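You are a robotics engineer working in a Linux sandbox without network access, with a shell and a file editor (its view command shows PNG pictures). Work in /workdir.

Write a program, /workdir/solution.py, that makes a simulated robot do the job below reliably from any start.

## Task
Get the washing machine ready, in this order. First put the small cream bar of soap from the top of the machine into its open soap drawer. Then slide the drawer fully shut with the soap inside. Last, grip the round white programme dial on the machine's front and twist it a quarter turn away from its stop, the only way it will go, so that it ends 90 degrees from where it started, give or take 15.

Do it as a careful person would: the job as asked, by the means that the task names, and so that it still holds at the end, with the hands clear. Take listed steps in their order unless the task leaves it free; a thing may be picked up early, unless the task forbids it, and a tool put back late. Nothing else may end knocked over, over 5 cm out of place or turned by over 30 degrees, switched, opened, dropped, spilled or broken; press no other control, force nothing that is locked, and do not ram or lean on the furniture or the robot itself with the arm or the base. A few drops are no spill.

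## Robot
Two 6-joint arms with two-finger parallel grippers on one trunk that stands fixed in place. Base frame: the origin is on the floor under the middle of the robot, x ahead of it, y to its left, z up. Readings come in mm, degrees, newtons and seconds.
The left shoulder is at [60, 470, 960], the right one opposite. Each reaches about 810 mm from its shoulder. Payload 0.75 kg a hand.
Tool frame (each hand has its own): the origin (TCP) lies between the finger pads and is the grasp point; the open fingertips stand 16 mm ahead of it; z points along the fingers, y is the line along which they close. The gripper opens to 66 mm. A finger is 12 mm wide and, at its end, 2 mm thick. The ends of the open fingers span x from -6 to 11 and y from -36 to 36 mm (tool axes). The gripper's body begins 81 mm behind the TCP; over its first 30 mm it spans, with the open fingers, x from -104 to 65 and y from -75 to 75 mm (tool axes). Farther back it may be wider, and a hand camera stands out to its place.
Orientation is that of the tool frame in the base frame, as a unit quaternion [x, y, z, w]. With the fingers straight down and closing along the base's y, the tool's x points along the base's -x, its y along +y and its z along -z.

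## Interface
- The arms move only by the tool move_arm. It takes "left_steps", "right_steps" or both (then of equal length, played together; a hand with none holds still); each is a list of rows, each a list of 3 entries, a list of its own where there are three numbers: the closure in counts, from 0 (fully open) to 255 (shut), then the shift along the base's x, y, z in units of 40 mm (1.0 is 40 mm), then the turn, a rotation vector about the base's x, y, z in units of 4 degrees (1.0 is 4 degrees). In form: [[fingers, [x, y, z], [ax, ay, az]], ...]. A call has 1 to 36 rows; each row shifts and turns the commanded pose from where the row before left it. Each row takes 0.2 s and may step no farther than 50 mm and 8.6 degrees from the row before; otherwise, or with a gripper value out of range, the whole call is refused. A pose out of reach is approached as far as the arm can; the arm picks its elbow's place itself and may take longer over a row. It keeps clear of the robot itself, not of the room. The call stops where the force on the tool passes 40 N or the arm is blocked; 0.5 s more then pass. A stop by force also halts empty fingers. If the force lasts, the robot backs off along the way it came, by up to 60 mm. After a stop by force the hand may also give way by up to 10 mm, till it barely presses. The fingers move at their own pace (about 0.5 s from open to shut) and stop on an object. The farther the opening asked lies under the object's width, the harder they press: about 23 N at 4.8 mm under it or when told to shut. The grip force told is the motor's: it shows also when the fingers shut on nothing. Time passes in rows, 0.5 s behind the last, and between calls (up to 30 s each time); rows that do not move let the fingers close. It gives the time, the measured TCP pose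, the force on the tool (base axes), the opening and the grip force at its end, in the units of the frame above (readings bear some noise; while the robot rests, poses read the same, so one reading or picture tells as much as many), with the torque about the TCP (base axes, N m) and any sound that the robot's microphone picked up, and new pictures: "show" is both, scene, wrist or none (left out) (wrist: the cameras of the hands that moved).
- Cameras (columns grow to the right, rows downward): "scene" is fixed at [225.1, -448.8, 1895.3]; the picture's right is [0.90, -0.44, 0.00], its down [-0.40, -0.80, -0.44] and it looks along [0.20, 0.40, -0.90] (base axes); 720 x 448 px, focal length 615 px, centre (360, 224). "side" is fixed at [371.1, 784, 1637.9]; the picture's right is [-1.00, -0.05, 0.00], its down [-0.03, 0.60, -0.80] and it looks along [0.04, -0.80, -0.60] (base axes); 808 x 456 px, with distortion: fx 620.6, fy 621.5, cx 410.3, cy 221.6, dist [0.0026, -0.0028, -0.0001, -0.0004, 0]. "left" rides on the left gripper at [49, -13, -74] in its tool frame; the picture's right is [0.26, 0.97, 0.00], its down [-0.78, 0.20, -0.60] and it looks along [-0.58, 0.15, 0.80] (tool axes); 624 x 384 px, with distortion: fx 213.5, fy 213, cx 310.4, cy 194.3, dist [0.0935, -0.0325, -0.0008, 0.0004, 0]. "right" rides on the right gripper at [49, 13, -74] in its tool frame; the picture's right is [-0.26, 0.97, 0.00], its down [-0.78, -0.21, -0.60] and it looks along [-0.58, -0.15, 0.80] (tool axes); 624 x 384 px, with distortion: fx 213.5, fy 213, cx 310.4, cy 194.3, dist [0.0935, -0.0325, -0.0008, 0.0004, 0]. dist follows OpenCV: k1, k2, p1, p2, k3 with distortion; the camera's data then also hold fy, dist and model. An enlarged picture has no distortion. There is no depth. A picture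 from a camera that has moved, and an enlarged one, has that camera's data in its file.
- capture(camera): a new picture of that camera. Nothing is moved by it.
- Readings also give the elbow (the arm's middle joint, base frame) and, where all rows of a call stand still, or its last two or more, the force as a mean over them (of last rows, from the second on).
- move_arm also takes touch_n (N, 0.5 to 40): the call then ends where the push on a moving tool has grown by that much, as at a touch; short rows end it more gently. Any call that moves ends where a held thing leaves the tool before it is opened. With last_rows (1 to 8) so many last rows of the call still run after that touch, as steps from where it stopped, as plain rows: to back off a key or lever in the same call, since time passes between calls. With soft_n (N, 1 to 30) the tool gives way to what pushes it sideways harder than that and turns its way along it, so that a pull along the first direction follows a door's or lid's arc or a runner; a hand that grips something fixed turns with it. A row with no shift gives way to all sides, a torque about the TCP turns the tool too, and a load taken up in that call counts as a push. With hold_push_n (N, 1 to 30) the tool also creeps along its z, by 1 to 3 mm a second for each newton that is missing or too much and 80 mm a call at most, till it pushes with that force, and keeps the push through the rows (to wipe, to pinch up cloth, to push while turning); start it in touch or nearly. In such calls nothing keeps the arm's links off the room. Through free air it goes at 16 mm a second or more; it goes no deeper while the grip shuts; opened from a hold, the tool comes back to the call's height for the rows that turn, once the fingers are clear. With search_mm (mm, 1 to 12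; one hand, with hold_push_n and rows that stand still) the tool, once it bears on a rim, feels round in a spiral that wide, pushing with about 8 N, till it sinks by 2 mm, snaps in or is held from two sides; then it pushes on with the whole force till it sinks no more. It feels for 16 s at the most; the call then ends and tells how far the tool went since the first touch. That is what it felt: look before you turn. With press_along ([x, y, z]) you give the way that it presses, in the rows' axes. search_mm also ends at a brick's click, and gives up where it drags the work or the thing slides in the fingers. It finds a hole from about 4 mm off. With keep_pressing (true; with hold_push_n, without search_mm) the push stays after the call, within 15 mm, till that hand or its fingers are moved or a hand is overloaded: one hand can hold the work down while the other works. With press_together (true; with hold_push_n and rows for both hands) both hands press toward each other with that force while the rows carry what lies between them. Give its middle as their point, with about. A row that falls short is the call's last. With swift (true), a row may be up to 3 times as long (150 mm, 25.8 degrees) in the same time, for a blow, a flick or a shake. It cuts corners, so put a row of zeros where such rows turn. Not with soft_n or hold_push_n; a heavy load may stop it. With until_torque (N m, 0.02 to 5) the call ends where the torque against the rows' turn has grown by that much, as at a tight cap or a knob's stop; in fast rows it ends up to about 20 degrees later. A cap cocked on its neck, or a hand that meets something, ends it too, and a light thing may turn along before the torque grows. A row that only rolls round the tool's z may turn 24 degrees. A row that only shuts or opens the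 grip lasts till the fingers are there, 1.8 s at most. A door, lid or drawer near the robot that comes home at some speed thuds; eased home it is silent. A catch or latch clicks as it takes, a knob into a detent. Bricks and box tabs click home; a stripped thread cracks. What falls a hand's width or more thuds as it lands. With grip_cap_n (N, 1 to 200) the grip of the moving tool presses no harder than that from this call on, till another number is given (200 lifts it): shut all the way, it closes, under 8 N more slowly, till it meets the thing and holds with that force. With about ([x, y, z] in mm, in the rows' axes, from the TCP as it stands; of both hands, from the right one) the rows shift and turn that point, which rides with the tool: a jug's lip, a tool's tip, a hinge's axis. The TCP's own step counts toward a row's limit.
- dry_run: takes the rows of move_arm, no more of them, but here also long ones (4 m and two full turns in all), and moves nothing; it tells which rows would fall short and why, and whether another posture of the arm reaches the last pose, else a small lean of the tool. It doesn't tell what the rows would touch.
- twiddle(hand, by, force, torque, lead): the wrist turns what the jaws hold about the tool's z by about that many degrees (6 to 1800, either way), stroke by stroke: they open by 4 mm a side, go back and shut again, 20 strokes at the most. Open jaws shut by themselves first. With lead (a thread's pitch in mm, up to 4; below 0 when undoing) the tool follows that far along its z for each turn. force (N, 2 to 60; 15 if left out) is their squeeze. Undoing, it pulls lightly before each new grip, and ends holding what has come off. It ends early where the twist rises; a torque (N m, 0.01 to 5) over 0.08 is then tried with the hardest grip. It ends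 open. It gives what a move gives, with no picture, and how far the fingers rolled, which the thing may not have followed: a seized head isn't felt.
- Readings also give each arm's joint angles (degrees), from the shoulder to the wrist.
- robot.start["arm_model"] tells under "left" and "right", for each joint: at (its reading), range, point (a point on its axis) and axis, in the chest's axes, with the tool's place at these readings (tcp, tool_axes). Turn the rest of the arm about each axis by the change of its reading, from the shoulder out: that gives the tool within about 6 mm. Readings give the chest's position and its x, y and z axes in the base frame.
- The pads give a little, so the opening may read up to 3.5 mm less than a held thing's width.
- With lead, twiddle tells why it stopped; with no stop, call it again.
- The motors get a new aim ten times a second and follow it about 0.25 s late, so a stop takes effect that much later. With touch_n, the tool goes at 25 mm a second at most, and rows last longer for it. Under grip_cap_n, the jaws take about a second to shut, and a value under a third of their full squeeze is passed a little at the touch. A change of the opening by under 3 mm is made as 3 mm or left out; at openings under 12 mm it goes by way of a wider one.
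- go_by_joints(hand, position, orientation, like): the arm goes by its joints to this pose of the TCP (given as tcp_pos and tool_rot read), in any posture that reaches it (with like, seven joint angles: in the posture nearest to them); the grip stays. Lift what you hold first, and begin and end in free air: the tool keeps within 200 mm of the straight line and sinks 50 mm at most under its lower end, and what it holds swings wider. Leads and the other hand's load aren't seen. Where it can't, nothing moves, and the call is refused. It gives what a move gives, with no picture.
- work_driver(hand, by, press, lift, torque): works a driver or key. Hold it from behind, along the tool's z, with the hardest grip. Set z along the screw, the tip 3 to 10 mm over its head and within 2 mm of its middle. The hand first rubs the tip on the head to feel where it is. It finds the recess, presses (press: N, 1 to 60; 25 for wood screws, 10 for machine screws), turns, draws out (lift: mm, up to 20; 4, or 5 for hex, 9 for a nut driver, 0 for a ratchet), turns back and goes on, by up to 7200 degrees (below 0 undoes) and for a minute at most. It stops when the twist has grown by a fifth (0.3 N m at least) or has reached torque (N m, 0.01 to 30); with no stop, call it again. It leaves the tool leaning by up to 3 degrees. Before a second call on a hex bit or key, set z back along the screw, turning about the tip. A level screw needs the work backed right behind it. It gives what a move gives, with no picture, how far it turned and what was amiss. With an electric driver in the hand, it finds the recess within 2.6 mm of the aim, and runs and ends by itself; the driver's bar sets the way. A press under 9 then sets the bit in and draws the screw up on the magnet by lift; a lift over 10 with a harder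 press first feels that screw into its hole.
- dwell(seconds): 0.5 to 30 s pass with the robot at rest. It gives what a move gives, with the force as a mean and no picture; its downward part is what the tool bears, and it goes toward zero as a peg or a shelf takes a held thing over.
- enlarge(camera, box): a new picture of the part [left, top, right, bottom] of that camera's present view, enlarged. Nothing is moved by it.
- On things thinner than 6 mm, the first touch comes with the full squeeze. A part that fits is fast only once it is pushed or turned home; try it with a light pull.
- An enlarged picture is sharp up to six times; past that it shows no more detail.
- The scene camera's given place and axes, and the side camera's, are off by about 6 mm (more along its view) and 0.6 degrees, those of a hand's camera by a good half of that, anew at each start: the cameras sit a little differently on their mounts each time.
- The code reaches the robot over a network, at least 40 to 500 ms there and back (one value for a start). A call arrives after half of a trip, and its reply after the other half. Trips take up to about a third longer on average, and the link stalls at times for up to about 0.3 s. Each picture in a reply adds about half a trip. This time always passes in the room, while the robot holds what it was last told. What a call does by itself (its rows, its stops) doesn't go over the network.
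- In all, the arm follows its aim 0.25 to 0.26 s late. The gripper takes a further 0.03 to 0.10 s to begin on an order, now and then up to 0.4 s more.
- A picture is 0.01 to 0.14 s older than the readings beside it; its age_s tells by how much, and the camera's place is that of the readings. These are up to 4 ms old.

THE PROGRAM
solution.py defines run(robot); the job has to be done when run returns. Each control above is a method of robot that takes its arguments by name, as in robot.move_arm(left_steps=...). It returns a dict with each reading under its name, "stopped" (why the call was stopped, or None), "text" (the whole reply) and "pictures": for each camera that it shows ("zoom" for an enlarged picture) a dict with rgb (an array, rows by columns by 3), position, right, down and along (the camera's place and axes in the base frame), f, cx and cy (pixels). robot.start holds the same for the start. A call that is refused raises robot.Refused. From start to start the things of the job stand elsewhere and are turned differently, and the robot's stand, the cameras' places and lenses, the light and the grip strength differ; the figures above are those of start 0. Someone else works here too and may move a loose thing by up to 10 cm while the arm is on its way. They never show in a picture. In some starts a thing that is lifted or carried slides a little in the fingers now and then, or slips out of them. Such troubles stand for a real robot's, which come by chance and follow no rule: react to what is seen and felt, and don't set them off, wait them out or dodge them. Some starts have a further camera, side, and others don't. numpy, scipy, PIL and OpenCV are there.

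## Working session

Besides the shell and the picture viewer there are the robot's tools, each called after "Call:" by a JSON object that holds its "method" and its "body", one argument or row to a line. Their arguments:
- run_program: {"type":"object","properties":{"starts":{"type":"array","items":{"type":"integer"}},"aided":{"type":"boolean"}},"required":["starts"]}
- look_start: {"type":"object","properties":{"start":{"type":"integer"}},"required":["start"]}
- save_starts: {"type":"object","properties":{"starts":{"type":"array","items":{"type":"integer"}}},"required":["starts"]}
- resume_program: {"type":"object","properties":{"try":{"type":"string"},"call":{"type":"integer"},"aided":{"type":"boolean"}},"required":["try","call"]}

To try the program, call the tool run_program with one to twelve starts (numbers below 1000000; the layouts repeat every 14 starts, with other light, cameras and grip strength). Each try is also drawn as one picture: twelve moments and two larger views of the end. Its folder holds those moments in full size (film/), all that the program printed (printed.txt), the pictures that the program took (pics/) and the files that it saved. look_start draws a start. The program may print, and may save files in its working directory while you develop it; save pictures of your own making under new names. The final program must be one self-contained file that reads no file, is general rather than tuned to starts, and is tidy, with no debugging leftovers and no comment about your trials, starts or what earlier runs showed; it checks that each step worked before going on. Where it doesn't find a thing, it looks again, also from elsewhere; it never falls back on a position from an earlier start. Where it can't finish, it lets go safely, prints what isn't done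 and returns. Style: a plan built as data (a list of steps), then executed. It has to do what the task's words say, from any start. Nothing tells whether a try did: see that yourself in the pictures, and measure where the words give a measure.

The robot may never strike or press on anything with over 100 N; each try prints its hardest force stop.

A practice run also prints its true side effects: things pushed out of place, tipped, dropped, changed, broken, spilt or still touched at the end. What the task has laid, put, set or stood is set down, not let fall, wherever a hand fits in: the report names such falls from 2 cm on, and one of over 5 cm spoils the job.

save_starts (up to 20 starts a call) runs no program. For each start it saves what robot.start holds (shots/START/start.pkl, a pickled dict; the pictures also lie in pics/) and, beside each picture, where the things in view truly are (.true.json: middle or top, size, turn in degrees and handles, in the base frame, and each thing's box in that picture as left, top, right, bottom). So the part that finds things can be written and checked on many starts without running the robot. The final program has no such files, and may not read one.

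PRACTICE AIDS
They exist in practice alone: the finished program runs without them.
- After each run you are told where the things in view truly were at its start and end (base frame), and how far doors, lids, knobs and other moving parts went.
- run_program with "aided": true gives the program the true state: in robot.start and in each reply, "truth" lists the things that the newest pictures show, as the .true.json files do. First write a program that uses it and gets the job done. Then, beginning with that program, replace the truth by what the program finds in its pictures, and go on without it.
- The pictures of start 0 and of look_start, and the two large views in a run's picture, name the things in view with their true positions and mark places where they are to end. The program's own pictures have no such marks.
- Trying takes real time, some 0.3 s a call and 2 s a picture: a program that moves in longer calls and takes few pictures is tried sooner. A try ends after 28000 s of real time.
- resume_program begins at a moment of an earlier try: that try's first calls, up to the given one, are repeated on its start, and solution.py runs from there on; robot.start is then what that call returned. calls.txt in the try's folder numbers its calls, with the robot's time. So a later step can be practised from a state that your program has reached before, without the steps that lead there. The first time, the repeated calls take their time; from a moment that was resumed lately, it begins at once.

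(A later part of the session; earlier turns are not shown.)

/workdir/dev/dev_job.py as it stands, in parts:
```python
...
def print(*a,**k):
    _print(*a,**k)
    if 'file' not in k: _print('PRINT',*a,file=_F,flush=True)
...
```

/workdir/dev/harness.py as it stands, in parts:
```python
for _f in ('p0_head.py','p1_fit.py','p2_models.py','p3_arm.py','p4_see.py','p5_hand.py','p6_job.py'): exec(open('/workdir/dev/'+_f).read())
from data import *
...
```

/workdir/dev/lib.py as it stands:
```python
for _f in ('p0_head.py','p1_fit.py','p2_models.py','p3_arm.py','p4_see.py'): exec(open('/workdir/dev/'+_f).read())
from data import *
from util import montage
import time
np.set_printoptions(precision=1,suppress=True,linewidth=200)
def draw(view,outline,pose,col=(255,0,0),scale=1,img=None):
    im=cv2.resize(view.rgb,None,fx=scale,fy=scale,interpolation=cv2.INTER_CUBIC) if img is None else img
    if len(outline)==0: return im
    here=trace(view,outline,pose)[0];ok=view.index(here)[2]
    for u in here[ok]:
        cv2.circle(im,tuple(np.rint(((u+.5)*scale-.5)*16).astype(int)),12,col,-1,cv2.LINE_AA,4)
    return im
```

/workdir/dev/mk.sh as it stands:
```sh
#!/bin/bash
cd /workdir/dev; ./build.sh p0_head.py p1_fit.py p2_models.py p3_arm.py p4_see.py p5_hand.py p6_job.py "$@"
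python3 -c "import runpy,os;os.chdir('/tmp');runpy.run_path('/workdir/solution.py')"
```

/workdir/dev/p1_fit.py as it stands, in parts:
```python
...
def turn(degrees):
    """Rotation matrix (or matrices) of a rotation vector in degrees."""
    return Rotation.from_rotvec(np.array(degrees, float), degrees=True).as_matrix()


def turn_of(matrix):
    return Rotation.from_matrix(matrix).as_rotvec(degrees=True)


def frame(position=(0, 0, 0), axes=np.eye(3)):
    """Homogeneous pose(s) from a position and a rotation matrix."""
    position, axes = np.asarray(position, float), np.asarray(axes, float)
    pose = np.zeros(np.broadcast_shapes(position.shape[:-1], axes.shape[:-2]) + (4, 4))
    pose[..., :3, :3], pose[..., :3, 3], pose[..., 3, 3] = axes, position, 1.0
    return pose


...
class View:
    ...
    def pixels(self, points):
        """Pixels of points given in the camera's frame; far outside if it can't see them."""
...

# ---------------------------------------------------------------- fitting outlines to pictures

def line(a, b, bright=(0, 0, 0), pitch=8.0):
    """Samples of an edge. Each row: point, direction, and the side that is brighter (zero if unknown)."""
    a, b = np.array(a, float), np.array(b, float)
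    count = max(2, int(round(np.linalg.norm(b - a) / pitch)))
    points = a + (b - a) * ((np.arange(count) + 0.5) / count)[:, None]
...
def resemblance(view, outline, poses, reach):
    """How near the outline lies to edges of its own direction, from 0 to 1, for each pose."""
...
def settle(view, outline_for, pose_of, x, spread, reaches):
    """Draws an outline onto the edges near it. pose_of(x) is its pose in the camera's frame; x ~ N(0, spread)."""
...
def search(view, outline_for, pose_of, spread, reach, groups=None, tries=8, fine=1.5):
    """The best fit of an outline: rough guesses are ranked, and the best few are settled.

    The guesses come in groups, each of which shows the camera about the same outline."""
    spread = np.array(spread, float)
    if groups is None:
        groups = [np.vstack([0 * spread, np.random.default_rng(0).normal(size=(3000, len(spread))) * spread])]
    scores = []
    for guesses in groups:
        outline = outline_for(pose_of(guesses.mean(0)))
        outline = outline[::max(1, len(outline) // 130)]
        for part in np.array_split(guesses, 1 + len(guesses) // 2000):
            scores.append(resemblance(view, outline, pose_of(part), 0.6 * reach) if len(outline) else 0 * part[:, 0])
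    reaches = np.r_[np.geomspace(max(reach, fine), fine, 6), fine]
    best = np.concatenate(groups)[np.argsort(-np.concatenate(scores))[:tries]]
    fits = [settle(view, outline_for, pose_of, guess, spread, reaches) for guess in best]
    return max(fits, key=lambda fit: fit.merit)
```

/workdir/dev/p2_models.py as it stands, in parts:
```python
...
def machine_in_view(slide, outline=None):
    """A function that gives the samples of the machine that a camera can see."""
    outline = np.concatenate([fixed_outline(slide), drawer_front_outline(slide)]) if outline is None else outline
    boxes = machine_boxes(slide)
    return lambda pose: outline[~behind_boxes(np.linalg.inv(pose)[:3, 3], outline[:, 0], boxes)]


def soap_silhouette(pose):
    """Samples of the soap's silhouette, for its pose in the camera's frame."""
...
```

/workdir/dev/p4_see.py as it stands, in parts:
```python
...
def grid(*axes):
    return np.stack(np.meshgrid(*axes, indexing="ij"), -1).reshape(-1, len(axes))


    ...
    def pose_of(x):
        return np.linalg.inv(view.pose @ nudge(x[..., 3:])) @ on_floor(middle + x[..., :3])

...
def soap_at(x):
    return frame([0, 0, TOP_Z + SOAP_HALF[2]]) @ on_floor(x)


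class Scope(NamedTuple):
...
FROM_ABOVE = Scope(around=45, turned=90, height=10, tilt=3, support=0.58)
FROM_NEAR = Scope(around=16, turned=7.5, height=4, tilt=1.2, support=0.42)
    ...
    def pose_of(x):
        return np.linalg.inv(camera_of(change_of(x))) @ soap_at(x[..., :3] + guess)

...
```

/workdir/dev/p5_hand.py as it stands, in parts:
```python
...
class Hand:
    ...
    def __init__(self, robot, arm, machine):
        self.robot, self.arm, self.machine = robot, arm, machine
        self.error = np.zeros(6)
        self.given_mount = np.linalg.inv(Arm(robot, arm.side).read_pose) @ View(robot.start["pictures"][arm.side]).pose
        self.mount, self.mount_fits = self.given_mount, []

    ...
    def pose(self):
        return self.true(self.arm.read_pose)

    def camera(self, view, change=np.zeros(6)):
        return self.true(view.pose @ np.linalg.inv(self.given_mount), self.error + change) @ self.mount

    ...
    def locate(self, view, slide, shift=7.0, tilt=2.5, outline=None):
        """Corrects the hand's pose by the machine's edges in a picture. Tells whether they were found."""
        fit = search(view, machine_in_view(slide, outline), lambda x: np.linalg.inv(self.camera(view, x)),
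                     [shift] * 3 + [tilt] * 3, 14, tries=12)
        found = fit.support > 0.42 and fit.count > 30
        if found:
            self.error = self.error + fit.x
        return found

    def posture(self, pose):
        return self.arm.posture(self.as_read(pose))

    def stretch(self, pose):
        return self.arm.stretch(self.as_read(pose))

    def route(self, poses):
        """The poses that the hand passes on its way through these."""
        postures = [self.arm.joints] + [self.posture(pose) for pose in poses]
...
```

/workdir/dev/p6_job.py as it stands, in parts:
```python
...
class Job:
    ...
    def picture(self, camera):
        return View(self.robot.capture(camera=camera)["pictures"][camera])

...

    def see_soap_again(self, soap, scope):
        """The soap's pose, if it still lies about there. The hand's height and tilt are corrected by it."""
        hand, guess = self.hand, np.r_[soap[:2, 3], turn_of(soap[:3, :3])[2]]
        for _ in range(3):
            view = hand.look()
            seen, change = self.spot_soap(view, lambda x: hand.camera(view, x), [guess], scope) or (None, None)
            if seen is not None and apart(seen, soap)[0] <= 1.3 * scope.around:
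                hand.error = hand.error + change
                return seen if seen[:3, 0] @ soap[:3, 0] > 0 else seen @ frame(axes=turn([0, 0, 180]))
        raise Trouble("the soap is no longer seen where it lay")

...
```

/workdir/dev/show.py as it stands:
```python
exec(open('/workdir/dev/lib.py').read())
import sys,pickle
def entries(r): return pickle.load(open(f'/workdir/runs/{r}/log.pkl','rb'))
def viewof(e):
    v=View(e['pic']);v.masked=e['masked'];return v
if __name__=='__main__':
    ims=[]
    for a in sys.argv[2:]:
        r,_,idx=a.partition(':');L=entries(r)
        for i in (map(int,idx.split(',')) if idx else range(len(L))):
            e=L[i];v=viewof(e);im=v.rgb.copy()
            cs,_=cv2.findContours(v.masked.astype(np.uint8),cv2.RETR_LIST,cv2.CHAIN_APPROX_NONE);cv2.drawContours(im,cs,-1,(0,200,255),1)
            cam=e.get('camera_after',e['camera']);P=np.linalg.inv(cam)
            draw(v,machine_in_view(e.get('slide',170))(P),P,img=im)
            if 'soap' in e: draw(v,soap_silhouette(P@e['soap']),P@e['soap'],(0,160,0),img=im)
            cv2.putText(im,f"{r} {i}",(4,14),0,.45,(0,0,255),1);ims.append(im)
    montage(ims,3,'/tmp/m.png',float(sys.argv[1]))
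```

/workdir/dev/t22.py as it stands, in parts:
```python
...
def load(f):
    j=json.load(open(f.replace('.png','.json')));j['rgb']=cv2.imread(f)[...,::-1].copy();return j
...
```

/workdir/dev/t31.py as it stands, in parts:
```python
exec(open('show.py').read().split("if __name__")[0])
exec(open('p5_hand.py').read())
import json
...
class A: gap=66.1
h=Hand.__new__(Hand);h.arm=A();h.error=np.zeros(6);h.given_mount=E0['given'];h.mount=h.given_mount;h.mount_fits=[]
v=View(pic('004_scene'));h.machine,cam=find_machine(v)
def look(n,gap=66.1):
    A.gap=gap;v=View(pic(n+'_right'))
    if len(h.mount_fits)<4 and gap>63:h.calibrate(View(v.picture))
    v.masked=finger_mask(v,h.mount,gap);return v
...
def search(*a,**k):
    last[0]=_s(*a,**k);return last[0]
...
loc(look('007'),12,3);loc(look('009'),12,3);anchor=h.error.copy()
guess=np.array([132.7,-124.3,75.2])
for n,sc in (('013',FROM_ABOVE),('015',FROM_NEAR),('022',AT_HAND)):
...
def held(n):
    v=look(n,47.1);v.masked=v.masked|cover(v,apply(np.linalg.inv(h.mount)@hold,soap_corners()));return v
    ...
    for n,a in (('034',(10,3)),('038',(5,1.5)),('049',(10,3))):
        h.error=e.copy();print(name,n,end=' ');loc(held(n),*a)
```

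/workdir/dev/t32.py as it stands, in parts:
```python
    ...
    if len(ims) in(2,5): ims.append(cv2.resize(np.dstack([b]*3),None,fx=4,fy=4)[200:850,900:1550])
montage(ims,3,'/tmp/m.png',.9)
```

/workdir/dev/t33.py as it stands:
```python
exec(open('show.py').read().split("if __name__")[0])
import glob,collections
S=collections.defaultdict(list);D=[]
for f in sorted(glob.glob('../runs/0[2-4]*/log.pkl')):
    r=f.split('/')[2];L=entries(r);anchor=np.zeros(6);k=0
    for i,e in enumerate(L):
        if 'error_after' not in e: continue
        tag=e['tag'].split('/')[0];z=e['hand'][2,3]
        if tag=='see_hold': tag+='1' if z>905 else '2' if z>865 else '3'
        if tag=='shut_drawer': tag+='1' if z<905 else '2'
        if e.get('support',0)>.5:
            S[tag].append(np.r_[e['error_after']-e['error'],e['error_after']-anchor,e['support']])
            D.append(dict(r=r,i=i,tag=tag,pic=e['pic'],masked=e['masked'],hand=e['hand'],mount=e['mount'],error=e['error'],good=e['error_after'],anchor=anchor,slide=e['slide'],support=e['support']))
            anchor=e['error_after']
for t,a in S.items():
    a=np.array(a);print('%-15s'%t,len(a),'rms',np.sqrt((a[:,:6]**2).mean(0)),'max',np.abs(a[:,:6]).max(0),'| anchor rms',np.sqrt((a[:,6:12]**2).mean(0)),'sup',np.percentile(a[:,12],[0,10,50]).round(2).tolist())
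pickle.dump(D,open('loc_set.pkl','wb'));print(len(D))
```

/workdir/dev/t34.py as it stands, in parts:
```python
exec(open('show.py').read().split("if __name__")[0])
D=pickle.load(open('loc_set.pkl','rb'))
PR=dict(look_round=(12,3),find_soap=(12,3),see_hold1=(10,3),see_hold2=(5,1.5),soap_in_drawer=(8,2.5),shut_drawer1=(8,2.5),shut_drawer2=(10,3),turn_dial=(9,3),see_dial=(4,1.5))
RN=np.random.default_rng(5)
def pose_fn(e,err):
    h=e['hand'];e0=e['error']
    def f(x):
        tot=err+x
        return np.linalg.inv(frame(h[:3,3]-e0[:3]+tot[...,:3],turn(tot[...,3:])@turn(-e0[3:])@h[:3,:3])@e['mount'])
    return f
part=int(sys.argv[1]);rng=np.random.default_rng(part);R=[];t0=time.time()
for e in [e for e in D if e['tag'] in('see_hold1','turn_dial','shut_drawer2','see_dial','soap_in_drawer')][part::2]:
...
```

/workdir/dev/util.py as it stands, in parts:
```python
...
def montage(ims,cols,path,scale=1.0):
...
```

```bash
cd /workdir/dev; python3 t33.py
cat > t36.py <<'EOF'
exec(open('show.py').read().split("if __name__")[0])
exec(open('t34.py').read().split("part=int")[0].split("\n",1)[1])
def search2(view,outline_for,pose_of,spread,reach,tries=12,rounds=((.4,.45),(.2,.3)),keep=100,n=3000,first=.6,pts=130,fine=1.5,last=None):
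    spread=np.array(spread,float)
    outline=outline_for(pose_of(0*spread));outline=outline[::max(1,len(outline)//pts)]
    G=np.vstack([0*spread,RN.normal(size=(n,len(spread)))*spread])
    S=resemblance(view,outline,pose_of(G),first*reach)
    G=G[np.argsort(-S)[:keep]]
    for step,r in rounds:
        C=G[:,None]+RN.normal(size=(len(G),n//keep,len(spread)))*spread*step;C[:,0]=G
        S=resemblance(view,outline,pose_of(C.reshape(-1,len(spread))),r*reach).reshape(len(G),-1)
        G=C[np.arange(len(G)),S.argmax(1)][np.argsort(-S.max(1))]
    reaches=np.r_[np.geomspace(last or reach,fine,6),fine]
    return max((settle(view,outline_for,pose_of,g,spread,reaches) for g in G[:tries]),key=lambda f:f.merit)
def s_old(v,ol,P,sp,tries=12,reach=14): return search(v,ol,P,sp,reach,[np.vstack([0*sp,RN.normal(size=(3000,6))*sp])],tries=tries)
M={'old':s_old,'old36':lambda *a:s_old(*a,tries=36),'oldr7':lambda *a:s_old(*a,reach=7),
 'cem':lambda *a:search2(*a,14),'cem_l6':lambda *a:search2(*a,14,last=6),
 'cem3_l6':lambda *a:search2(*a,14,last=6,rounds=((.3,.4),(.2,.3),(.1,.2))),
 'cemfine':lambda *a:search2(*a,14,last=5,first=.3,rounds=((.25,.25),(.12,.2)))}
if __name__=='__main__':
  part=int(sys.argv[1]);rng=np.random.default_rng(part);R=[];t0=time.time()
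  for e in [e for e in D if e['tag']=='see_hold1'][part::2]*2:
    if time.time()-t0>520: break
    v=viewof(e);sh,ti=PR[e['tag']];sp=np.repeat([sh,ti],3).astype(float)
    start=e['good']+rng.normal(size=6)*sp
    ol=machine_in_view(e['slide']);P=pose_fn(e,start);out={};v.edge_distance
    for name,m in M.items():
        t=time.time();f=m(v,ol,P,sp);d=start+f.x-e['good'];out[name]=(f.merit,f.support,np.linalg.norm(d[:3]),np.linalg.norm(d[3:]),time.time()-t)
    R.append(out)
  pickle.dump(R,open(f't36_{part}.pkl','wb'))
EOF
cat > t37.py <<'EOF'
import pickle,numpy as np
R=pickle.load(open('t36_0.pkl','rb'))+pickle.load(open('t36_1.pkl','rb'))
print(len(R))
for n in R[0]:
    a=np.array([r[n] for r in R]);ok=(a[:,2]<7)&(a[:,3]<3)
    print('%-10s'%n,'ok',ok.sum(),'minsup ok %.2f'%a[ok,1].min(),'bad sups',np.sort(a[~ok,1])[::-1][:6].round(2),'t %.2f'%a[:,4].mean())
EOF
export OMP_NUM_THREADS=1 OPENBLAS_NUM_THREADS=1; (python3 t36.py 0 & python3 t36.py 1; wait); python3 t37.py
```

```text
look_round      32 rms [5.7 5.8 3.1 2.5 1.3 1.7] max [10.4 14.8 10.1  4.8  3.4  3.2] | anchor rms [5.7 5.8 3.1 2.5 1.3 1.7] sup [0.67, 0.77, 0.88]
find_soap       55 rms [2.8 0.9 2.9 0.7 0.9 0.2] max [6.3 3.  9.1 3.4 2.4 1.1] | anchor rms [2.8 0.9 2.2 0.4 0.8 0.2] sup [0.67, 0.71, 0.84]
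see_hold1       31 rms [4.4 2.2 3.3 0.7 1.4 1. ] max [9.5 4.3 7.9 1.5 2.6 1.9] | anchor rms [4.4 2.2 4.  0.7 1.1 1. ] sup [0.53, 0.66, 0.83]
see_hold2       32 rms [1.5 0.7 0.5 0.1 0.1 0.2] max [6.3 3.1 1.8 0.3 0.4 0.9] | anchor rms [1.5 0.7 1.2 0.2 0.2 0.2] sup [0.59, 0.74, 0.78]
see_hold3       31 rms [0.5 0.6 0.7 0.2 0.2 0.2] max [1.2 1.4 1.5 0.4 0.4 0.5] | anchor rms [0.5 0.6 0.7 0.2 0.2 0.2] sup [0.66, 0.68, 0.72]
soap_in_drawer  39 rms [2.4 0.8 1.3 0.3 0.4 0.4] max [7.7 3.2 5.3 1.4 1.5 1.4] | anchor rms [2.4 0.8 0.9 0.3 0.5 0.4] sup [0.63, 0.67, 0.79]
shut_drawer1    32 rms [4.5 2.4 3.8 0.4 1.1 0.4] max [8.9 4.2 6.8 1.4 2.7 1.4] | anchor rms [4.5 2.4 3.8 0.4 1.1 0.4] sup [0.54, 0.57, 0.71]
shut_drawer2    35 rms [2.8 3.6 1.9 0.8 0.8 0.9] max [5.2 8.4 6.2 2.3 2.  2.7] | anchor rms [2.9 3.9 1.9 0.8 0.8 0.8] sup [0.62, 0.67, 0.74]
turn_dial       28 rms [4.1 9.5 6.4 2.1 1.3 1.7] max [10.6 15.9 12.   4.9  3.7  3.8] | anchor rms [4.1 9.5 6.4 2.1 1.3 1.7] sup [0.63, 0.64, 0.72]
see_dial        62 rms [1.8 2.7 1.6 0.8 0.6 0.6] max [4.4 7.9 4.6 4.4 1.3 1.4] | anchor rms [1.9 3.3 2.3 0.7 0.6 0.6] sup [0.5, 0.55, 0.71]
377
62
old        ok 42 minsup ok 0.53 bad sups [0.39 0.38 0.38 0.34 0.34 0.34] t 0.51
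old36      ok 55 minsup ok 0.53 bad sups [0.38 0.35 0.33 0.32 0.3  0.29] t 1.24
oldr7      ok 54 minsup ok 0.53 bad sups [0.49 0.39 0.37 0.36 0.35 0.32] t 0.47
cem        ok 46 minsup ok 0.49 bad sups [0.49 0.49 0.39 0.38 0.36 0.35] t 0.82
cem_l6     ok 45 minsup ok 0.53 bad sups [0.49 0.38 0.38 0.35 0.35 0.34] t 0.76
cem3_l6    ok 52 minsup ok 0.53 bad sups [0.49 0.36 0.35 0.35 0.35 0.33] t 0.92
cemfine    ok 57 minsup ok 0.52 bad sups [0.49 0.36 0.36 0.35 0.33] t 0.78
```

```bash
cd /workdir/dev; cat > t38.py <<'EOF'
exec(open('t36.py').read().split("M={")[0])
def seq(plan,good=.68):
    def m(v,ol,P,sp):
        fits=[]
        for reach,tries in plan:
            fits.append(s_old(v,ol,P,sp,tries=tries,reach=reach))
            f=max(fits,key=lambda f:f.merit)
            if f.support>good: break
        return f
    return m
M={'14,7,5':seq([(14,12),(7,12),(5,12)]),'14,7,5x24':seq([(14,12),(7,24),(5,24)]),'6':seq([(14,12),(7,24),(10,24),(5,24),(14,24),(7,24)])}
if __name__=='__main__':
  part=int(sys.argv[1]);rng=np.random.default_rng(part);R=[];t0=time.time()
  for e in [e for e in D if e['tag']=='see_hold1'][part::2]*4:
    if time.time()-t0>520: break
    v=viewof(e);sh,ti=PR[e['tag']];sp=np.repeat([sh,ti],3).astype(float)
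    start=e['good']+rng.normal(size=6)*sp
    ol=machine_in_view(e['slide']);P=pose_fn(e,start);out={};v.edge_distance
    for name,m in M.items():
        t=time.time();f=m(v,ol,P,sp);d=start+f.x-e['good'];out[name]=(f.merit,f.support,np.linalg.norm(d[:3]),np.linalg.norm(d[3:]),time.time()-t)
    R.append(out)
  pickle.dump(R,open(f't36_{part}.pkl','wb'))
EOF
export OMP_NUM_THREADS=1 OPENBLAS_NUM_THREADS=1; (python3 t38.py 0 & python3 t38.py 1; wait); python3 t37.py
```

```text
124
14,7,5     ok 115 minsup ok 0.48 bad sups [0.49 0.48 0.38 0.38 0.35 0.35] t 1.12
14,7,5x24  ok 120 minsup ok 0.41 bad sups [0.59 0.35 0.33 0.32] t 1.50
6          ok 121 minsup ok 0.53 bad sups [0.38 0.33 0.31] t 2.75
```

```bash
cd /workdir/dev; python3 - <<'EOF'
import re
def sub(f,a,b):
    s=open(f).read();assert s.count(a)==1,(f,a,s.count(a));open(f,'w').write(s.replace(a,b))
sub('p1_fit.py','''        groups = [np.vstack([0 * spread, np.random.default_rng(0).normal(size=(3000, len(spread))) * spread])]''',
'''        groups = [np.vstack([0 * spread, CHANCE.normal(size=(3000, len(spread))) * spread])]''')
sub('p1_fit.py','''# ---------------------------------------------------------------- fitting outlines to pictures

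''','''# ---------------------------------------------------------------- fitting outlines to pictures

CHANCE = np.random.default_rng(0)


''')
sub('p5_hand.py','''        self.error = np.zeros(6)
''','''        self.error = self.located_error = np.zeros(6)
''')
sub('p5_hand.py','''        """Corrects the hand's pose by the machine's edges in a picture. Tells whether they were found."""
        fit = search(view, machine_in_view(slide, outline), lambda x: np.linalg.inv(self.camera(view, x)),
                     [shift] * 3 + [tilt] * 3, 14, tries=12)
        found = fit.support > 0.42 and fit.count > 30
        if found:
            self.error = self.error + fit.x
        return found
''','''        """Corrects the hand's pose by the machine's edges in a picture. Tells whether they were found.

        Parallel edges can pass for each other, so a weak fit is sought anew, also round the last one that held."""
        fits, former = [], self.located_error - self.error
        for start, reach, tries in ((0, 14, 12), (former, 7, 24), (0, 10, 24), (former, 5, 24), (former, 14, 24)):
            fit = search(view, machine_in_view(slide, outline), lambda x: np.linalg.inv(self.camera(view, start + x)),
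                         [shift] * 3 + [tilt] * 3, reach, tries=tries)
            fits.append(fit._replace(x=start + fit.x))
            fit = max(fits, key=lambda fit: fit.merit)
            if fit.support > 0.66:
                break
        found = fit.support > 0.42 and fit.count > 30
        if found:
            self.error = self.located_error = self.error + fit.x
        return found
''')
EOF
sed -i 's/h.error=np.zeros(6);h.given_mount/h.error=h.located_error=np.zeros(6);h.given_mount/; s/h.error=e.copy();print/h.error=e.copy();h.located_error=anchor.copy();print/' t31.py
time python3 t31.py
cat > t39.py <<'EOF'
exec(open('show.py').read().split("if __name__")[0])
import glob
def fit2(view,camera_of,guess,scope,heights,tries):
    def change_of(x): return np.concatenate([0*x[...,:2],x[...,3:],0*x[...,:1]],-1)
    def pose_of(x): return np.linalg.inv(camera_of(change_of(x)))@soap_at(x[...,:3]+guess)
    steps=np.linspace(-scope.around,scope.around,25)
    reach=max(3.0,5*view.focal[0]/np.linalg.norm(pose_of(np.zeros(6))[:3,3]))
    fits=[]
    for h in heights:
        groups=[grid(steps,steps,[t],[h*scope.height],[0],[0]) for t in np.arange(-scope.turned,scope.turned+1,7.5)]
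        fits.append(search(view.blue,soap_silhouette,pose_of,[60,60,500,scope.height,scope.tilt,scope.tilt],reach,groups,tries=tries))
    return max(fits,key=lambda f:f.merit)
part=int(sys.argv[1]);t0=time.time()
for f in sorted(glob.glob('../runs/0[2-4]*/log.pkl'))[::-1][part::2]:
    r=f.split('/')[2];L=entries(r);prev=None
    for i,e in enumerate(L):
        if time.time()-t0>500: sys.exit()
        if 'soap' not in e or not e['tag'].startswith('see_soap_again'): continue
        d=np.linalg.norm(e['hand'][:3,3]-e['soap'][:3,3])
        if d<45: continue
        sc=FROM_ABOVE if d>100 else FROM_NEAR
        v=viewof(e);h=e['hand'];e0=e['error']
        cam=lambda x:frame(h[:3,3]+x[...,:3],turn(e0[3:]+x[...,3:])@turn(-e0[3:])@h[:3,:3])@e['mount']
        g=np.r_[e['soap'][:2,3]+[3,-4],turn_of(e['soap'][:3,:3])[2]+2]
        t=time.time();a=fit2(v,cam,g,sc,[0],12);t1=time.time();b=fit2(v,cam,g,sc,[0,-1,1],8);t2=time.time()
        print(r,i,'above' if d>100 else 'near','%.0f %.2f'%(a.merit,a.support),a.x[3:],'| %.0f %.2f'%(b.merit,b.support),b.x[3:],'t %.1f %.1f'%(t1-t,t2-t1),'<<<' if abs(b.merit-a.merit)>2 else '',flush=True)
EOF
export OMP_NUM_THREADS=1 OPENBLAS_NUM_THREADS=1; (python3 t39.py 0 >/tmp/a0 & python3 t39.py 1 >/tmp/a1; wait); cat /tmp/a0 /tmp/a1
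```

```text
locate True [ 6.   5.1 -1.5 -2.6 -1.9 -2.4] fit [ 6.   5.1 -1.5 -2.6 -1.9 -2.4] sup 0.91 n 259
locate True [ 6.4  4.2 -0.  -2.8 -1.6 -2.2] fit [ 0.4 -0.9  1.4 -0.2  0.3  0.2] sup 0.88 n 255
013 [ 148.6 -122.2   73.3] [ 0.   0.  -0.1 -2.8  3.7  0. ] 0.81 [ 6.4  4.2 -0.1 -5.6  2.1 -2.2]
015 [ 148.9 -121.8   74.9] [ 0.   0.  -2.1 -0.3  0.1  0. ] 0.76 [ 6.4  4.2 -2.3 -5.9  2.2 -2.2]
022 [ 150.1 -120.6   74.4] [ 0.   0.  -2.  -0.1  0.   0. ] 0.69 [ 6.4  4.2 -4.2 -6.1  2.2 -2.2]
drift 034 locate True [-1.7  7.7 -5.2 -1.5 -0.3  0. ] fit [-8.1  3.6 -1.   4.6 -2.6  2.2] sup 0.85 n 131
drift 038 locate True [-2.3  8.2 -4.8 -1.4 -0.5 -0. ] fit [-8.7  4.  -4.7  1.3  1.1  2.2] sup 0.80 n 117
drift 049 locate True [-1.5  7.7 -5.1 -1.5 -0.4 -0. ] fit [-7.9  3.5 -0.9  4.6 -2.6  2.2] sup 0.85 n 127
anchor 034 locate True [-1.8  7.6 -5.3 -1.4 -0.4  0. ] fit [-8.2  3.4 -5.2  1.3  1.2  2.2] sup 0.85 n 132
anchor 038 locate True [-2.3  8.2 -4.8 -1.4 -0.5 -0. ] fit [-8.7  4.  -4.7  1.3  1.1  2.2] sup 0.80 n 117
anchor 049 locate True [-1.6  7.5 -5.1 -1.4 -0.4 -0. ] fit [-8.1  3.3 -5.1  1.3  1.2  2.2] sup 0.85 n 128
046_start4015 2 above 29 0.68 [-0.7 -3.3  1.5] | 35 0.76 [ 0.3 -3.   3.1] t 0.6 1.3 <<<
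046_start4015 7 above 40 0.86 [-8.   0.2  2.5] | 40 0.86 [-8.1  0.3  2.5] t 0.6 1.4 
046_start4015 8 near 34 0.79 [1.6 0.2 0.3] | 34 0.79 [1.6 0.3 0.3] t 0.3 0.4 
044_start279 2 above 48 0.98 [-1.4  0.2  0.1] | 48 0.98 [-1.4  0.2  0.1] t 0.8 1.6 
044_start279 3 near 42 0.96 [ 0.9 -0.1  0.3] | 42 0.96 [ 0.9 -0.1  0.3] t 0.3 0.4 
044_start257 2 above 49 0.97 [-6.3  0.9 -0.1] | 49 0.97 [-6.2  0.9 -0.1] t 0.5 1.4 
044_start257 7 above 46 0.93 [-5.5  0.6  0.1] | 46 0.93 [-5.5  0.6  0.1] t 0.6 1.3 
044_start257 8 near 46 0.96 [1.1 0.2 0.2] | 46 0.96 [1.2 0.2 0.2] t 0.3 0.4 
044_start1000 2 above 22 0.60 [-1.8 -0.3 -0.6] | 22 0.60 [-1.8 -0.3 -0.6] t 0.6 1.3 
044_start1000 3 near 6 0.39 [ 0.5  0.1 -0. ] | 6 0.39 [ 0.5  0.1 -0. ] t 0.2 0.4 
038_start20 2 above 48 0.97 [-3.5  1.4 -1.9] | 48 0.97 [-3.5  1.4 -1.9] t 0.6 2.0 
038_start20 7 above 50 0.98 [-3.1  1.5 -2. ] | 50 0.98 [-3.3  1.5 -2. ] t 0.8 2.0 
038_start20 8 near 42 0.95 [ 2.2 -0.3 -0.1] | 43 0.95 [ 2.2 -0.3 -0.1] t 0.4 0.6 
036_start2015 2 above 47 0.96 [-1.   0.5  1.2] | 47 0.96 [-1.   0.5  1.2] t 0.5 1.3 
036_start2015 3 near 40 0.92 [ 1.2 -0.   0.3] | 40 0.92 [ 1.2 -0.   0.3] t 0.2 0.3 
036_start2015 8 above 49 0.96 [-2.4  1.2  0.3] | 49 0.96 [-2.4  1.2  0.3] t 0.5 1.2 
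036_start2015 9 near 43 0.93 [ 1.6 -0.4 -0.1] | 43 0.93 [ 1.6 -0.4 -0.1] t 0.2 0.4 
036_start2015 14 above 49 0.97 [-1.9  1.   0.2] | 49 0.97 [-2.   1.   0.2] t 0.5 1.2 
036_start2015 15 near 45 0.95 [ 0.9 -0.2  0.1] | 45 0.95 [ 0.9 -0.2  0.1] t 0.2 0.3 
036_start159 2 above 49 0.97 [-5.5  0.7 -0.1] | 49 0.97 [-5.5  0.7 -0.1] t 0.7 1.8 
036_start159 7 above 48 0.97 [-5.7  0.3 -0.1] | 48 0.97 [-5.7  0.3 -0.1] t 0.7 1.7 
036_start159 8 near 41 0.94 [ 2.1 -0.1  0. ] | 41 0.94 [ 2.1 -0.1  0. ] t 0.3 0.5 
036_start1000 2 above 25 0.64 [-1.3  0.  -0. ] | 25 0.64 [-1.4  0.1 -0. ] t 0.8 1.8 
036_start1000 3 near 11 0.46 [ 2.1 -0.1 -0.2] | 10 0.45 [ 1.3 -0.1 -0.2] t 0.4 0.5 
035_start2014 2 above 48 0.96 [-4.5 -1.1 -1.8] | 48 0.96 [-4.5 -1.1 -1.8] t 0.7 1.8 
035_start2014 3 near 44 0.94 [ 2.  -0.5  0.2] | 44 0.94 [ 2.  -0.5  0.2] t 0.3 0.5 
035_start107 2 above 29 0.70 [ 3.6  0.5 -0.8] | 29 0.70 [ 3.6  0.5 -0.8] t 0.8 1.7 
035_start107 3 near 25 0.68 [0.4 0.  0.1] | 25 0.68 [ 0.8 -0.1  0.2] t 0.3 0.5 
035_start107 8 above 50 0.97 [-2.8  0.4 -0.6] | 50 0.97 [-2.8  0.4 -0.6] t 0.7 1.7 
035_start107 9 near 39 0.87 [ 0.8 -0.   0.3] | 39 0.87 [ 0.9 -0.1  0.3] t 0.3 0.5 
035_start107 16 above 49 0.97 [-2.8  0.5 -0.5] | 49 0.97 [-2.8  0.5 -0.5] t 0.6 1.3 
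035_start107 17 near 10 0.44 [ 0.8 -0.1 -0.1] | 10 0.44 [ 0.6 -0.  -0. ] t 0.3 0.4 
035_start107 20 above 25 0.64 [ 2.7  0.3 -0.5] | 25 0.64 [ 2.7  0.3 -0.5] t 0.6 1.3 
035_start107 21 near 30 0.73 [ 0.1 -0.1  0.2] | 30 0.73 [ 0.1 -0.1  0.2] t 0.3 0.4 
021_start159 2 above 48 0.97 [-5.6  0.6 -0.2] | 48 0.97 [-5.6  0.7 -0.2] t 0.6 1.8 
021_start159 3 near 45 0.96 [ 2.3 -0.2  0.2] | 45 0.96 [ 2.3 -0.2  0.2] t 0.3 0.5 
021_start159 8 above 48 0.96 [-6.   1.1 -0.2] | 48 0.96 [-6.   1.1 -0.2] t 0.9 2.1 
021_start159 9 near 46 0.97 [ 2.7 -0.1  0.2] | 46 0.97 [ 2.7 -0.1  0.2] t 0.4 0.6 
021_start157 2 above 45 0.91 [-5.9  1.3 -0.7] | 45 0.91 [-5.9  1.4 -0.6] t 0.9 2.0 
021_start157 3 near 44 0.94 [ 1.6 -0.2  0.3] | 44 0.94 [ 1.5 -0.2  0.3] t 0.4 0.6 
021_start127 2 above 43 0.97 [-2.1 -0.3 -1.9] | 43 0.97 [-2.1 -0.3 -1.9] t 0.8 2.0 
021_start127 3 near 29 0.85 [-1.3  0.7  1. ] | 29 0.85 [-1.3  0.7  1. ] t 0.4 0.6 
021_start127 5 above 48 0.97 [-1.   0.5 -2.2] | 48 0.97 [-1.   0.5 -2.2] t 0.9 2.0 
021_start127 6 near 45 0.95 [ 1.6 -0.1  0.5] | 45 0.95 [ 1.6 -0.1  0.5] t 0.3 0.5 
021_start119 2 above 49 0.98 [ 0.2  0.1 -1.1] | 49 0.98 [ 0.2  0.1 -1.1] t 0.8 1.8 
021_start119 3 near 43 0.95 [ 1.8 -0.2  0.3] | 43 0.95 [ 1.8 -0.2  0.3] t 0.3 0.5 
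021_start113 2 above 42 0.96 [-3.2  0.2 -1.1] | 42 0.96 [-3.2  0.1 -1.1] t 0.7 1.6 
021_start113 3 near 30 0.87 [-1.7  0.   0.8] | 30 0.87 [-1.7  0.   0.8] t 0.3 0.4 
021_start113 5 above 48 0.95 [-2.5  0.2 -2. ] | 48 0.95 [-2.5  0.2 -2. ] t 0.7 1.6 
021_start113 6 near 45 0.95 [0.8 0.1 0.2] | 45 0.95 [0.8 0.1 0.2] t 0.3 0.5 
021_start105 2 above 48 0.98 [ 1.4 -0.1 -0.9] | 48 0.98 [ 1.4 -0.1 -0.9] t 0.7 1.6 
021_start105 3 near 41 0.94 [ 1.5 -0.3  0.3] | 42 0.94 [ 2.2 -0.2  0.6] t 0.3 0.5 
044_start3001 2 above 11 0.45 [-4.5 -0.2  0.2] | 11 0.45 [-4.6 -0.2  0.1] t 0.8 1.8 
044_start3001 11 above 14 0.48 [0.  0.2 0.6] | 14 0.48 [-0.   0.2  0.6] t 0.8 1.7 
044_start3001 12 near 12 0.48 [ 0.2 -0.4  0. ] | 12 0.48 [ 0.2 -0.4  0. ] t 0.4 0.5 
044_start3001 15 above 48 0.94 [-6.3  0.2 -0. ] | 48 0.94 [-6.3  0.2 -0. ] t 0.7 1.7 
044_start3001 16 near 9 0.43 [ 1.8  0.  -0.1] | 9 0.43 [ 1.8  0.  -0.1] t 0.4 0.5 
044_start265 2 above 45 0.94 [-0.8 -0.3  0.7] | 45 0.94 [-0.8 -0.3  0.7] t 0.7 1.7 
044_start265 7 above 49 0.96 [-2.6  0.7  0.5] | 49 0.96 [-2.6  0.7  0.5] t 0.7 1.7 
044_start265 8 near 43 0.92 [ 1.5 -0.3  0. ] | 43 0.92 [ 1.5 -0.3  0. ] t 0.3 0.5 
044_start255 2 above 49 0.98 [-5.   1.2 -0.6] | 49 0.98 [-5.   1.2 -0.6] t 0.8 1.9 
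044_start255 3 near 46 0.97 [ 1.2 -0.3  0.2] | 46 0.97 [ 1.2 -0.3  0.2] t 0.4 0.5 
038_start3001 18 above 22 0.61 [-6.1  0.1 -0.1] | 22 0.61 [-5.3  0.4  0.5] t 0.8 1.8 
038_start3001 20 near 8 0.42 [ 1.6  0.  -0.2] | 8 0.42 [ 1.6  0.  -0.2] t 0.4 0.5 
038_start1003 2 above 48 0.96 [ 3.6  0.7 -1.6] | 48 0.96 [ 3.6  0.7 -1.6] t 0.7 1.7 
038_start1003 3 near 35 0.83 [ 0.4 -0.5  0.1] | 35 0.83 [ 0.4 -0.5  0.1] t 0.4 0.5 
036_start2013 2 above 48 0.98 [-9.6  0.1  3.2] | 48 0.98 [-9.6  0.1  3.2] t 0.7 1.7 
036_start2013 3 near 46 0.97 [ 2.9 -0.1  0.5] | 46 0.97 [ 2.9 -0.1  0.5] t 0.3 0.5 
036_start107 2 above 29 0.70 [ 4.2  0.6 -0.6] | 29 0.70 [ 3.8  0.7 -0.7] t 0.8 1.7 
036_start107 3 near 26 0.69 [ 0.2 -0.   0.1] | 26 0.69 [ 0.2 -0.   0.1] t 0.3 0.5 
035_start2018 2 above 48 0.97 [-4.8 -1.1 -1.3] | 48 0.97 [-4.8 -1.1 -1.3] t 0.8 1.8 
035_start2018 3 near 42 0.95 [1.7 0.1 0.2] | 42 0.95 [1.7 0.1 0.2] t 0.3 0.5 
035_start2013 2 above 48 0.97 [-10.4   0.1   2.8] | 48 0.97 [-10.3   0.1   2.8] t 0.8 1.7 
035_start2013 3 near 45 0.96 [ 2.7 -0.   0.6] | 45 0.96 [ 2.7 -0.   0.6] t 0.3 0.5 
035_start1006 2 above 50 0.98 [-3.3 -0.5 -0.6] | 50 0.98 [-3.3 -0.5 -0.6] t 0.7 1.6 
035_start1006 3 near 45 0.96 [ 1.3 -0.3  0.2] | 45 0.96 [ 1.3 -0.3  0.2] t 0.3 0.5 
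021_start158 2 above 47 0.94 [ 3.8  1.2 -0.1] | 47 0.95 [ 3.8  1.2 -0.1] t 0.8 1.8 
021_start158 3 near 45 0.95 [ 1.5 -0.4  0.1] | 45 0.95 [ 1.5 -0.4  0.1] t 0.3 0.5 
021_start143 2 above 49 0.97 [-5.4  0.9 -0.8] | 49 0.97 [-5.4  0.9 -0.8] t 0.8 1.9 
021_start143 3 near 42 0.94 [ 1.8 -0.1  0.4] | 42 0.94 [ 1.8 -0.1  0.4] t 0.4 0.6 
021_start122 2 above 50 0.98 [ 0.  -0.8 -1.1] | 50 0.98 [ 0.1 -0.8 -1.1] t 0.8 1.8 
021_start122 3 near 45 0.96 [1.8 0.1 0.2] | 45 0.96 [1.9 0.1 0.2] t 0.4 0.5 
021_start115 2 above 50 0.98 [-5.5  1.4 -0.8] | 50 0.98 [-5.4  1.4 -0.8] t 0.6 1.2 
021_start115 3 near 46 0.97 [ 1.6 -0.3  0.3] | 46 0.97 [ 1.6 -0.3  0.3] t 0.3 0.4 
021_start107 2 above 30 0.70 [ 3.9  0.5 -0.6] | 30 0.70 [ 3.9  0.5 -0.6] t 0.8 1.8 
021_start107 3 near 23 0.65 [ 0.  -0.1 -0.1] | 23 0.65 [ 0.  -0.1 -0.1] t 0.4 0.5 
021_start107 6 above 32 0.75 [ 5.8  0.4 -0.5] | 32 0.75 [ 5.7  0.4 -0.5] t 0.8 1.8 
021_start107 7 near 20 0.60 [-0.1  0.1  0.2] | 20 0.60 [-0.1  0.1  0.2] t 0.3 0.5 
021_start107 10 above 30 0.71 [ 4.7  0.6 -0.9] | 30 0.71 [ 4.7  0.6 -0.9] t 0.8 1.8 
021_start107 11 near 27 0.69 [-0.8 -0.2 -0.1] | 27 0.69 [-0.8 -0.2 -0.1] t 0.4 0.5 
021_start103 2 above 47 0.95 [-5.7  0.7  1. ] | 47 0.95 [-5.7  0.7  1. ] t 0.8 1.8 
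021_start103 3 near 42 0.92 [ 1.4 -0.3  0.2] | 42 0.92 [ 1.4 -0.3  0.3] t 0.3 0.5 
real	0m16.114s
user	0m15.797s
sys	0m0.284s
```

```bash
cd /workdir/dev; cat > t40.py <<'EOF'
exec(open('t31.py').read().split("guess=np.array")[0])
g0=np.array([132.7,-124.3,75.2]);ims=[]
def run_one(n,guess,scope,x0s):
    v=look(n)
    def change_of(x): return np.concatenate([0*x[...,:2],x[...,3:],0*x[...,:1]],-1)
    def pose_of(x): return np.linalg.inv(h.camera(v,change_of(x)))@soap_at(x[...,:3]+guess)
    steps=np.linspace(-scope.around,scope.around,25)
    reach=max(3.0,5*v.focal[0]/np.linalg.norm(pose_of(np.zeros(6))[:3,3]))
    for x0,rc in x0s:
        groups=[grid(steps,steps,[t],[x0[0]],[x0[1]],[x0[2]]) for t in np.arange(-scope.turned,scope.turned+1,7.5)]
        f=search(v.blue,soap_silhouette,pose_of,[60,60,500,scope.height,scope.tilt,scope.tilt],reach*rc,groups,tries=12)
        print(n,x0,rc,'%.1f %.2f'%(f.merit,f.support),f.x[:3]+guess,f.x[3:])
        im=draw(v,soap_silhouette(f.pose),f.pose,(0,160,0),scale=4);c=(v.pixels(f.pose[:3,3])*4).astype(int)
        im=np.pad(im,((300,300),(300,300),(0,0)));ims.append(im[c[1]+100:c[1]+500,c[0]+80:c[0]+520].copy())
run_one('013',g0,FROM_ABOVE,[((0,0,0),1),((-10,0,0),1),((-10,0,0),.6),((-8,0,2.5),1),((-8,0,2.5),.6),((-5,0,0),.6)])
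montage(ims,3,'/tmp/m.png',1)
EOF
python3 t40.py
```

```text
locate True [ 6.   5.1 -1.5 -2.6 -1.9 -2.4] fit [ 6.   5.1 -1.5 -2.6 -1.9 -2.4] sup 0.91 n 259
locate True [ 6.4  4.2 -0.  -2.8 -1.6 -2.2] fit [ 0.4 -0.9  1.4 -0.2  0.3  0.2] sup 0.88 n 255
013 (0, 0, 0) 1 36.5 0.81 [ 148.6 -122.2   73.3] [-0.1 -2.8  3.7]
013 (-10, 0, 0) 1 36.2 0.81 [ 148.6 -122.2   73.3] [-0.2 -2.8  3.7]
013 (-10, 0, 0) 0.6 32.3 0.75 [ 146.3 -123.    74.3] [-9.1 -0.5  2.5]
013 (-8, 0, 2.5) 1 36.5 0.81 [ 148.6 -122.2   73.3] [-0.1 -2.8  3.7]
013 (-8, 0, 2.5) 0.6 32.4 0.75 [ 146.3 -123.    74.2] [-9.1 -0.5  2.5]
013 (-5, 0, 0) 0.6 32.3 0.75 [ 146.3 -123.    74.3] [-9.1 -0.5  2.5]
```

View /tmp/m.png

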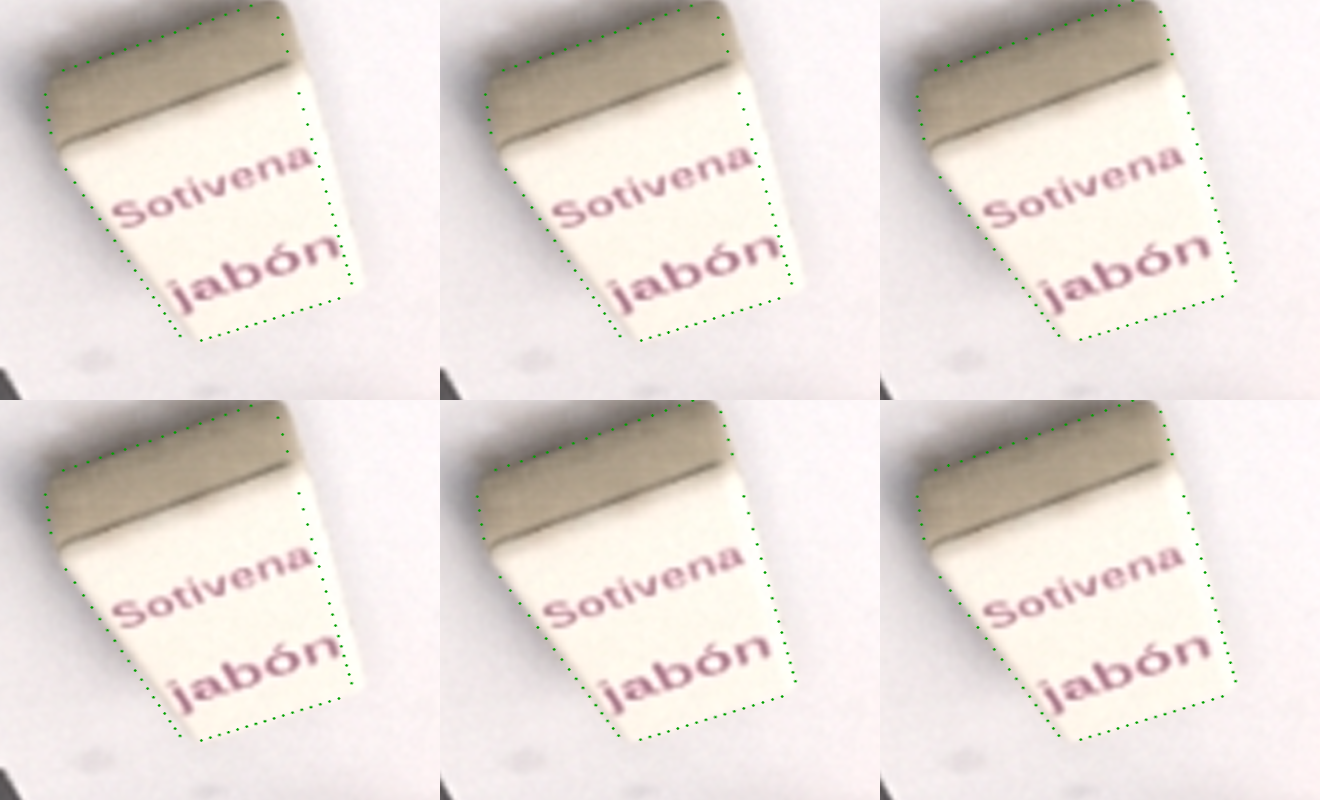

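```bash
cd /workdir/dev; ./mk.sh; awk 'length>120' ../solution.py; diff final_045.py ../solution.py; python3 -m pyflakes ../solution.py 2>&1 | head
```

```text
156a157,159
> CHANCE = np.random.default_rng(0)
> 
> 
256c259
<         groups = [np.vstack([0 * spread, np.random.default_rng(0).normal(size=(3000, len(spread))) * spread])]
---
>         groups = [np.vstack([0 * spread, CHANCE.normal(size=(3000, len(spread))) * spread])]
814c817
<         self.error = np.zeros(6)
---
>         self.error = self.located_error = np.zeros(6)
849,851c852,862
<         """Corrects the hand's pose by the machine's edges in a picture. Tells whether they were found."""
<         fit = search(view, machine_in_view(slide, outline), lambda x: np.linalg.inv(self.camera(view, x)),
<                      [shift] * 3 + [tilt] * 3, 14, tries=12)
---
>         """Corrects the hand's pose by the machine's edges in a picture. Tells whether they were found.
> 
>         Parallel edges can pass for each other, so a weak fit is sought anew, also round the last one that held."""
>         fits, former = [], self.located_error - self.error
>         for start, reach, tries in ((0, 14, 12), (former, 7, 24), (0, 10, 24), (former, 5, 24), (former, 14, 24)):
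>             fit = search(view, machine_in_view(slide, outline), lambda x: np.linalg.inv(self.camera(view, start + x)),
>                          [shift] * 3 + [tilt] * 3, reach, tries=tries)
>             fits.append(fit._replace(x=start + fit.x))
>             fit = max(fits, key=lambda fit: fit.merit)
>             if fit.support > 0.66:
>                 break
854c865
<             self.error = self.error + fit.x
---
>             self.error = self.located_error = self.error + fit.x
python3.13: No module named pyflakes
```

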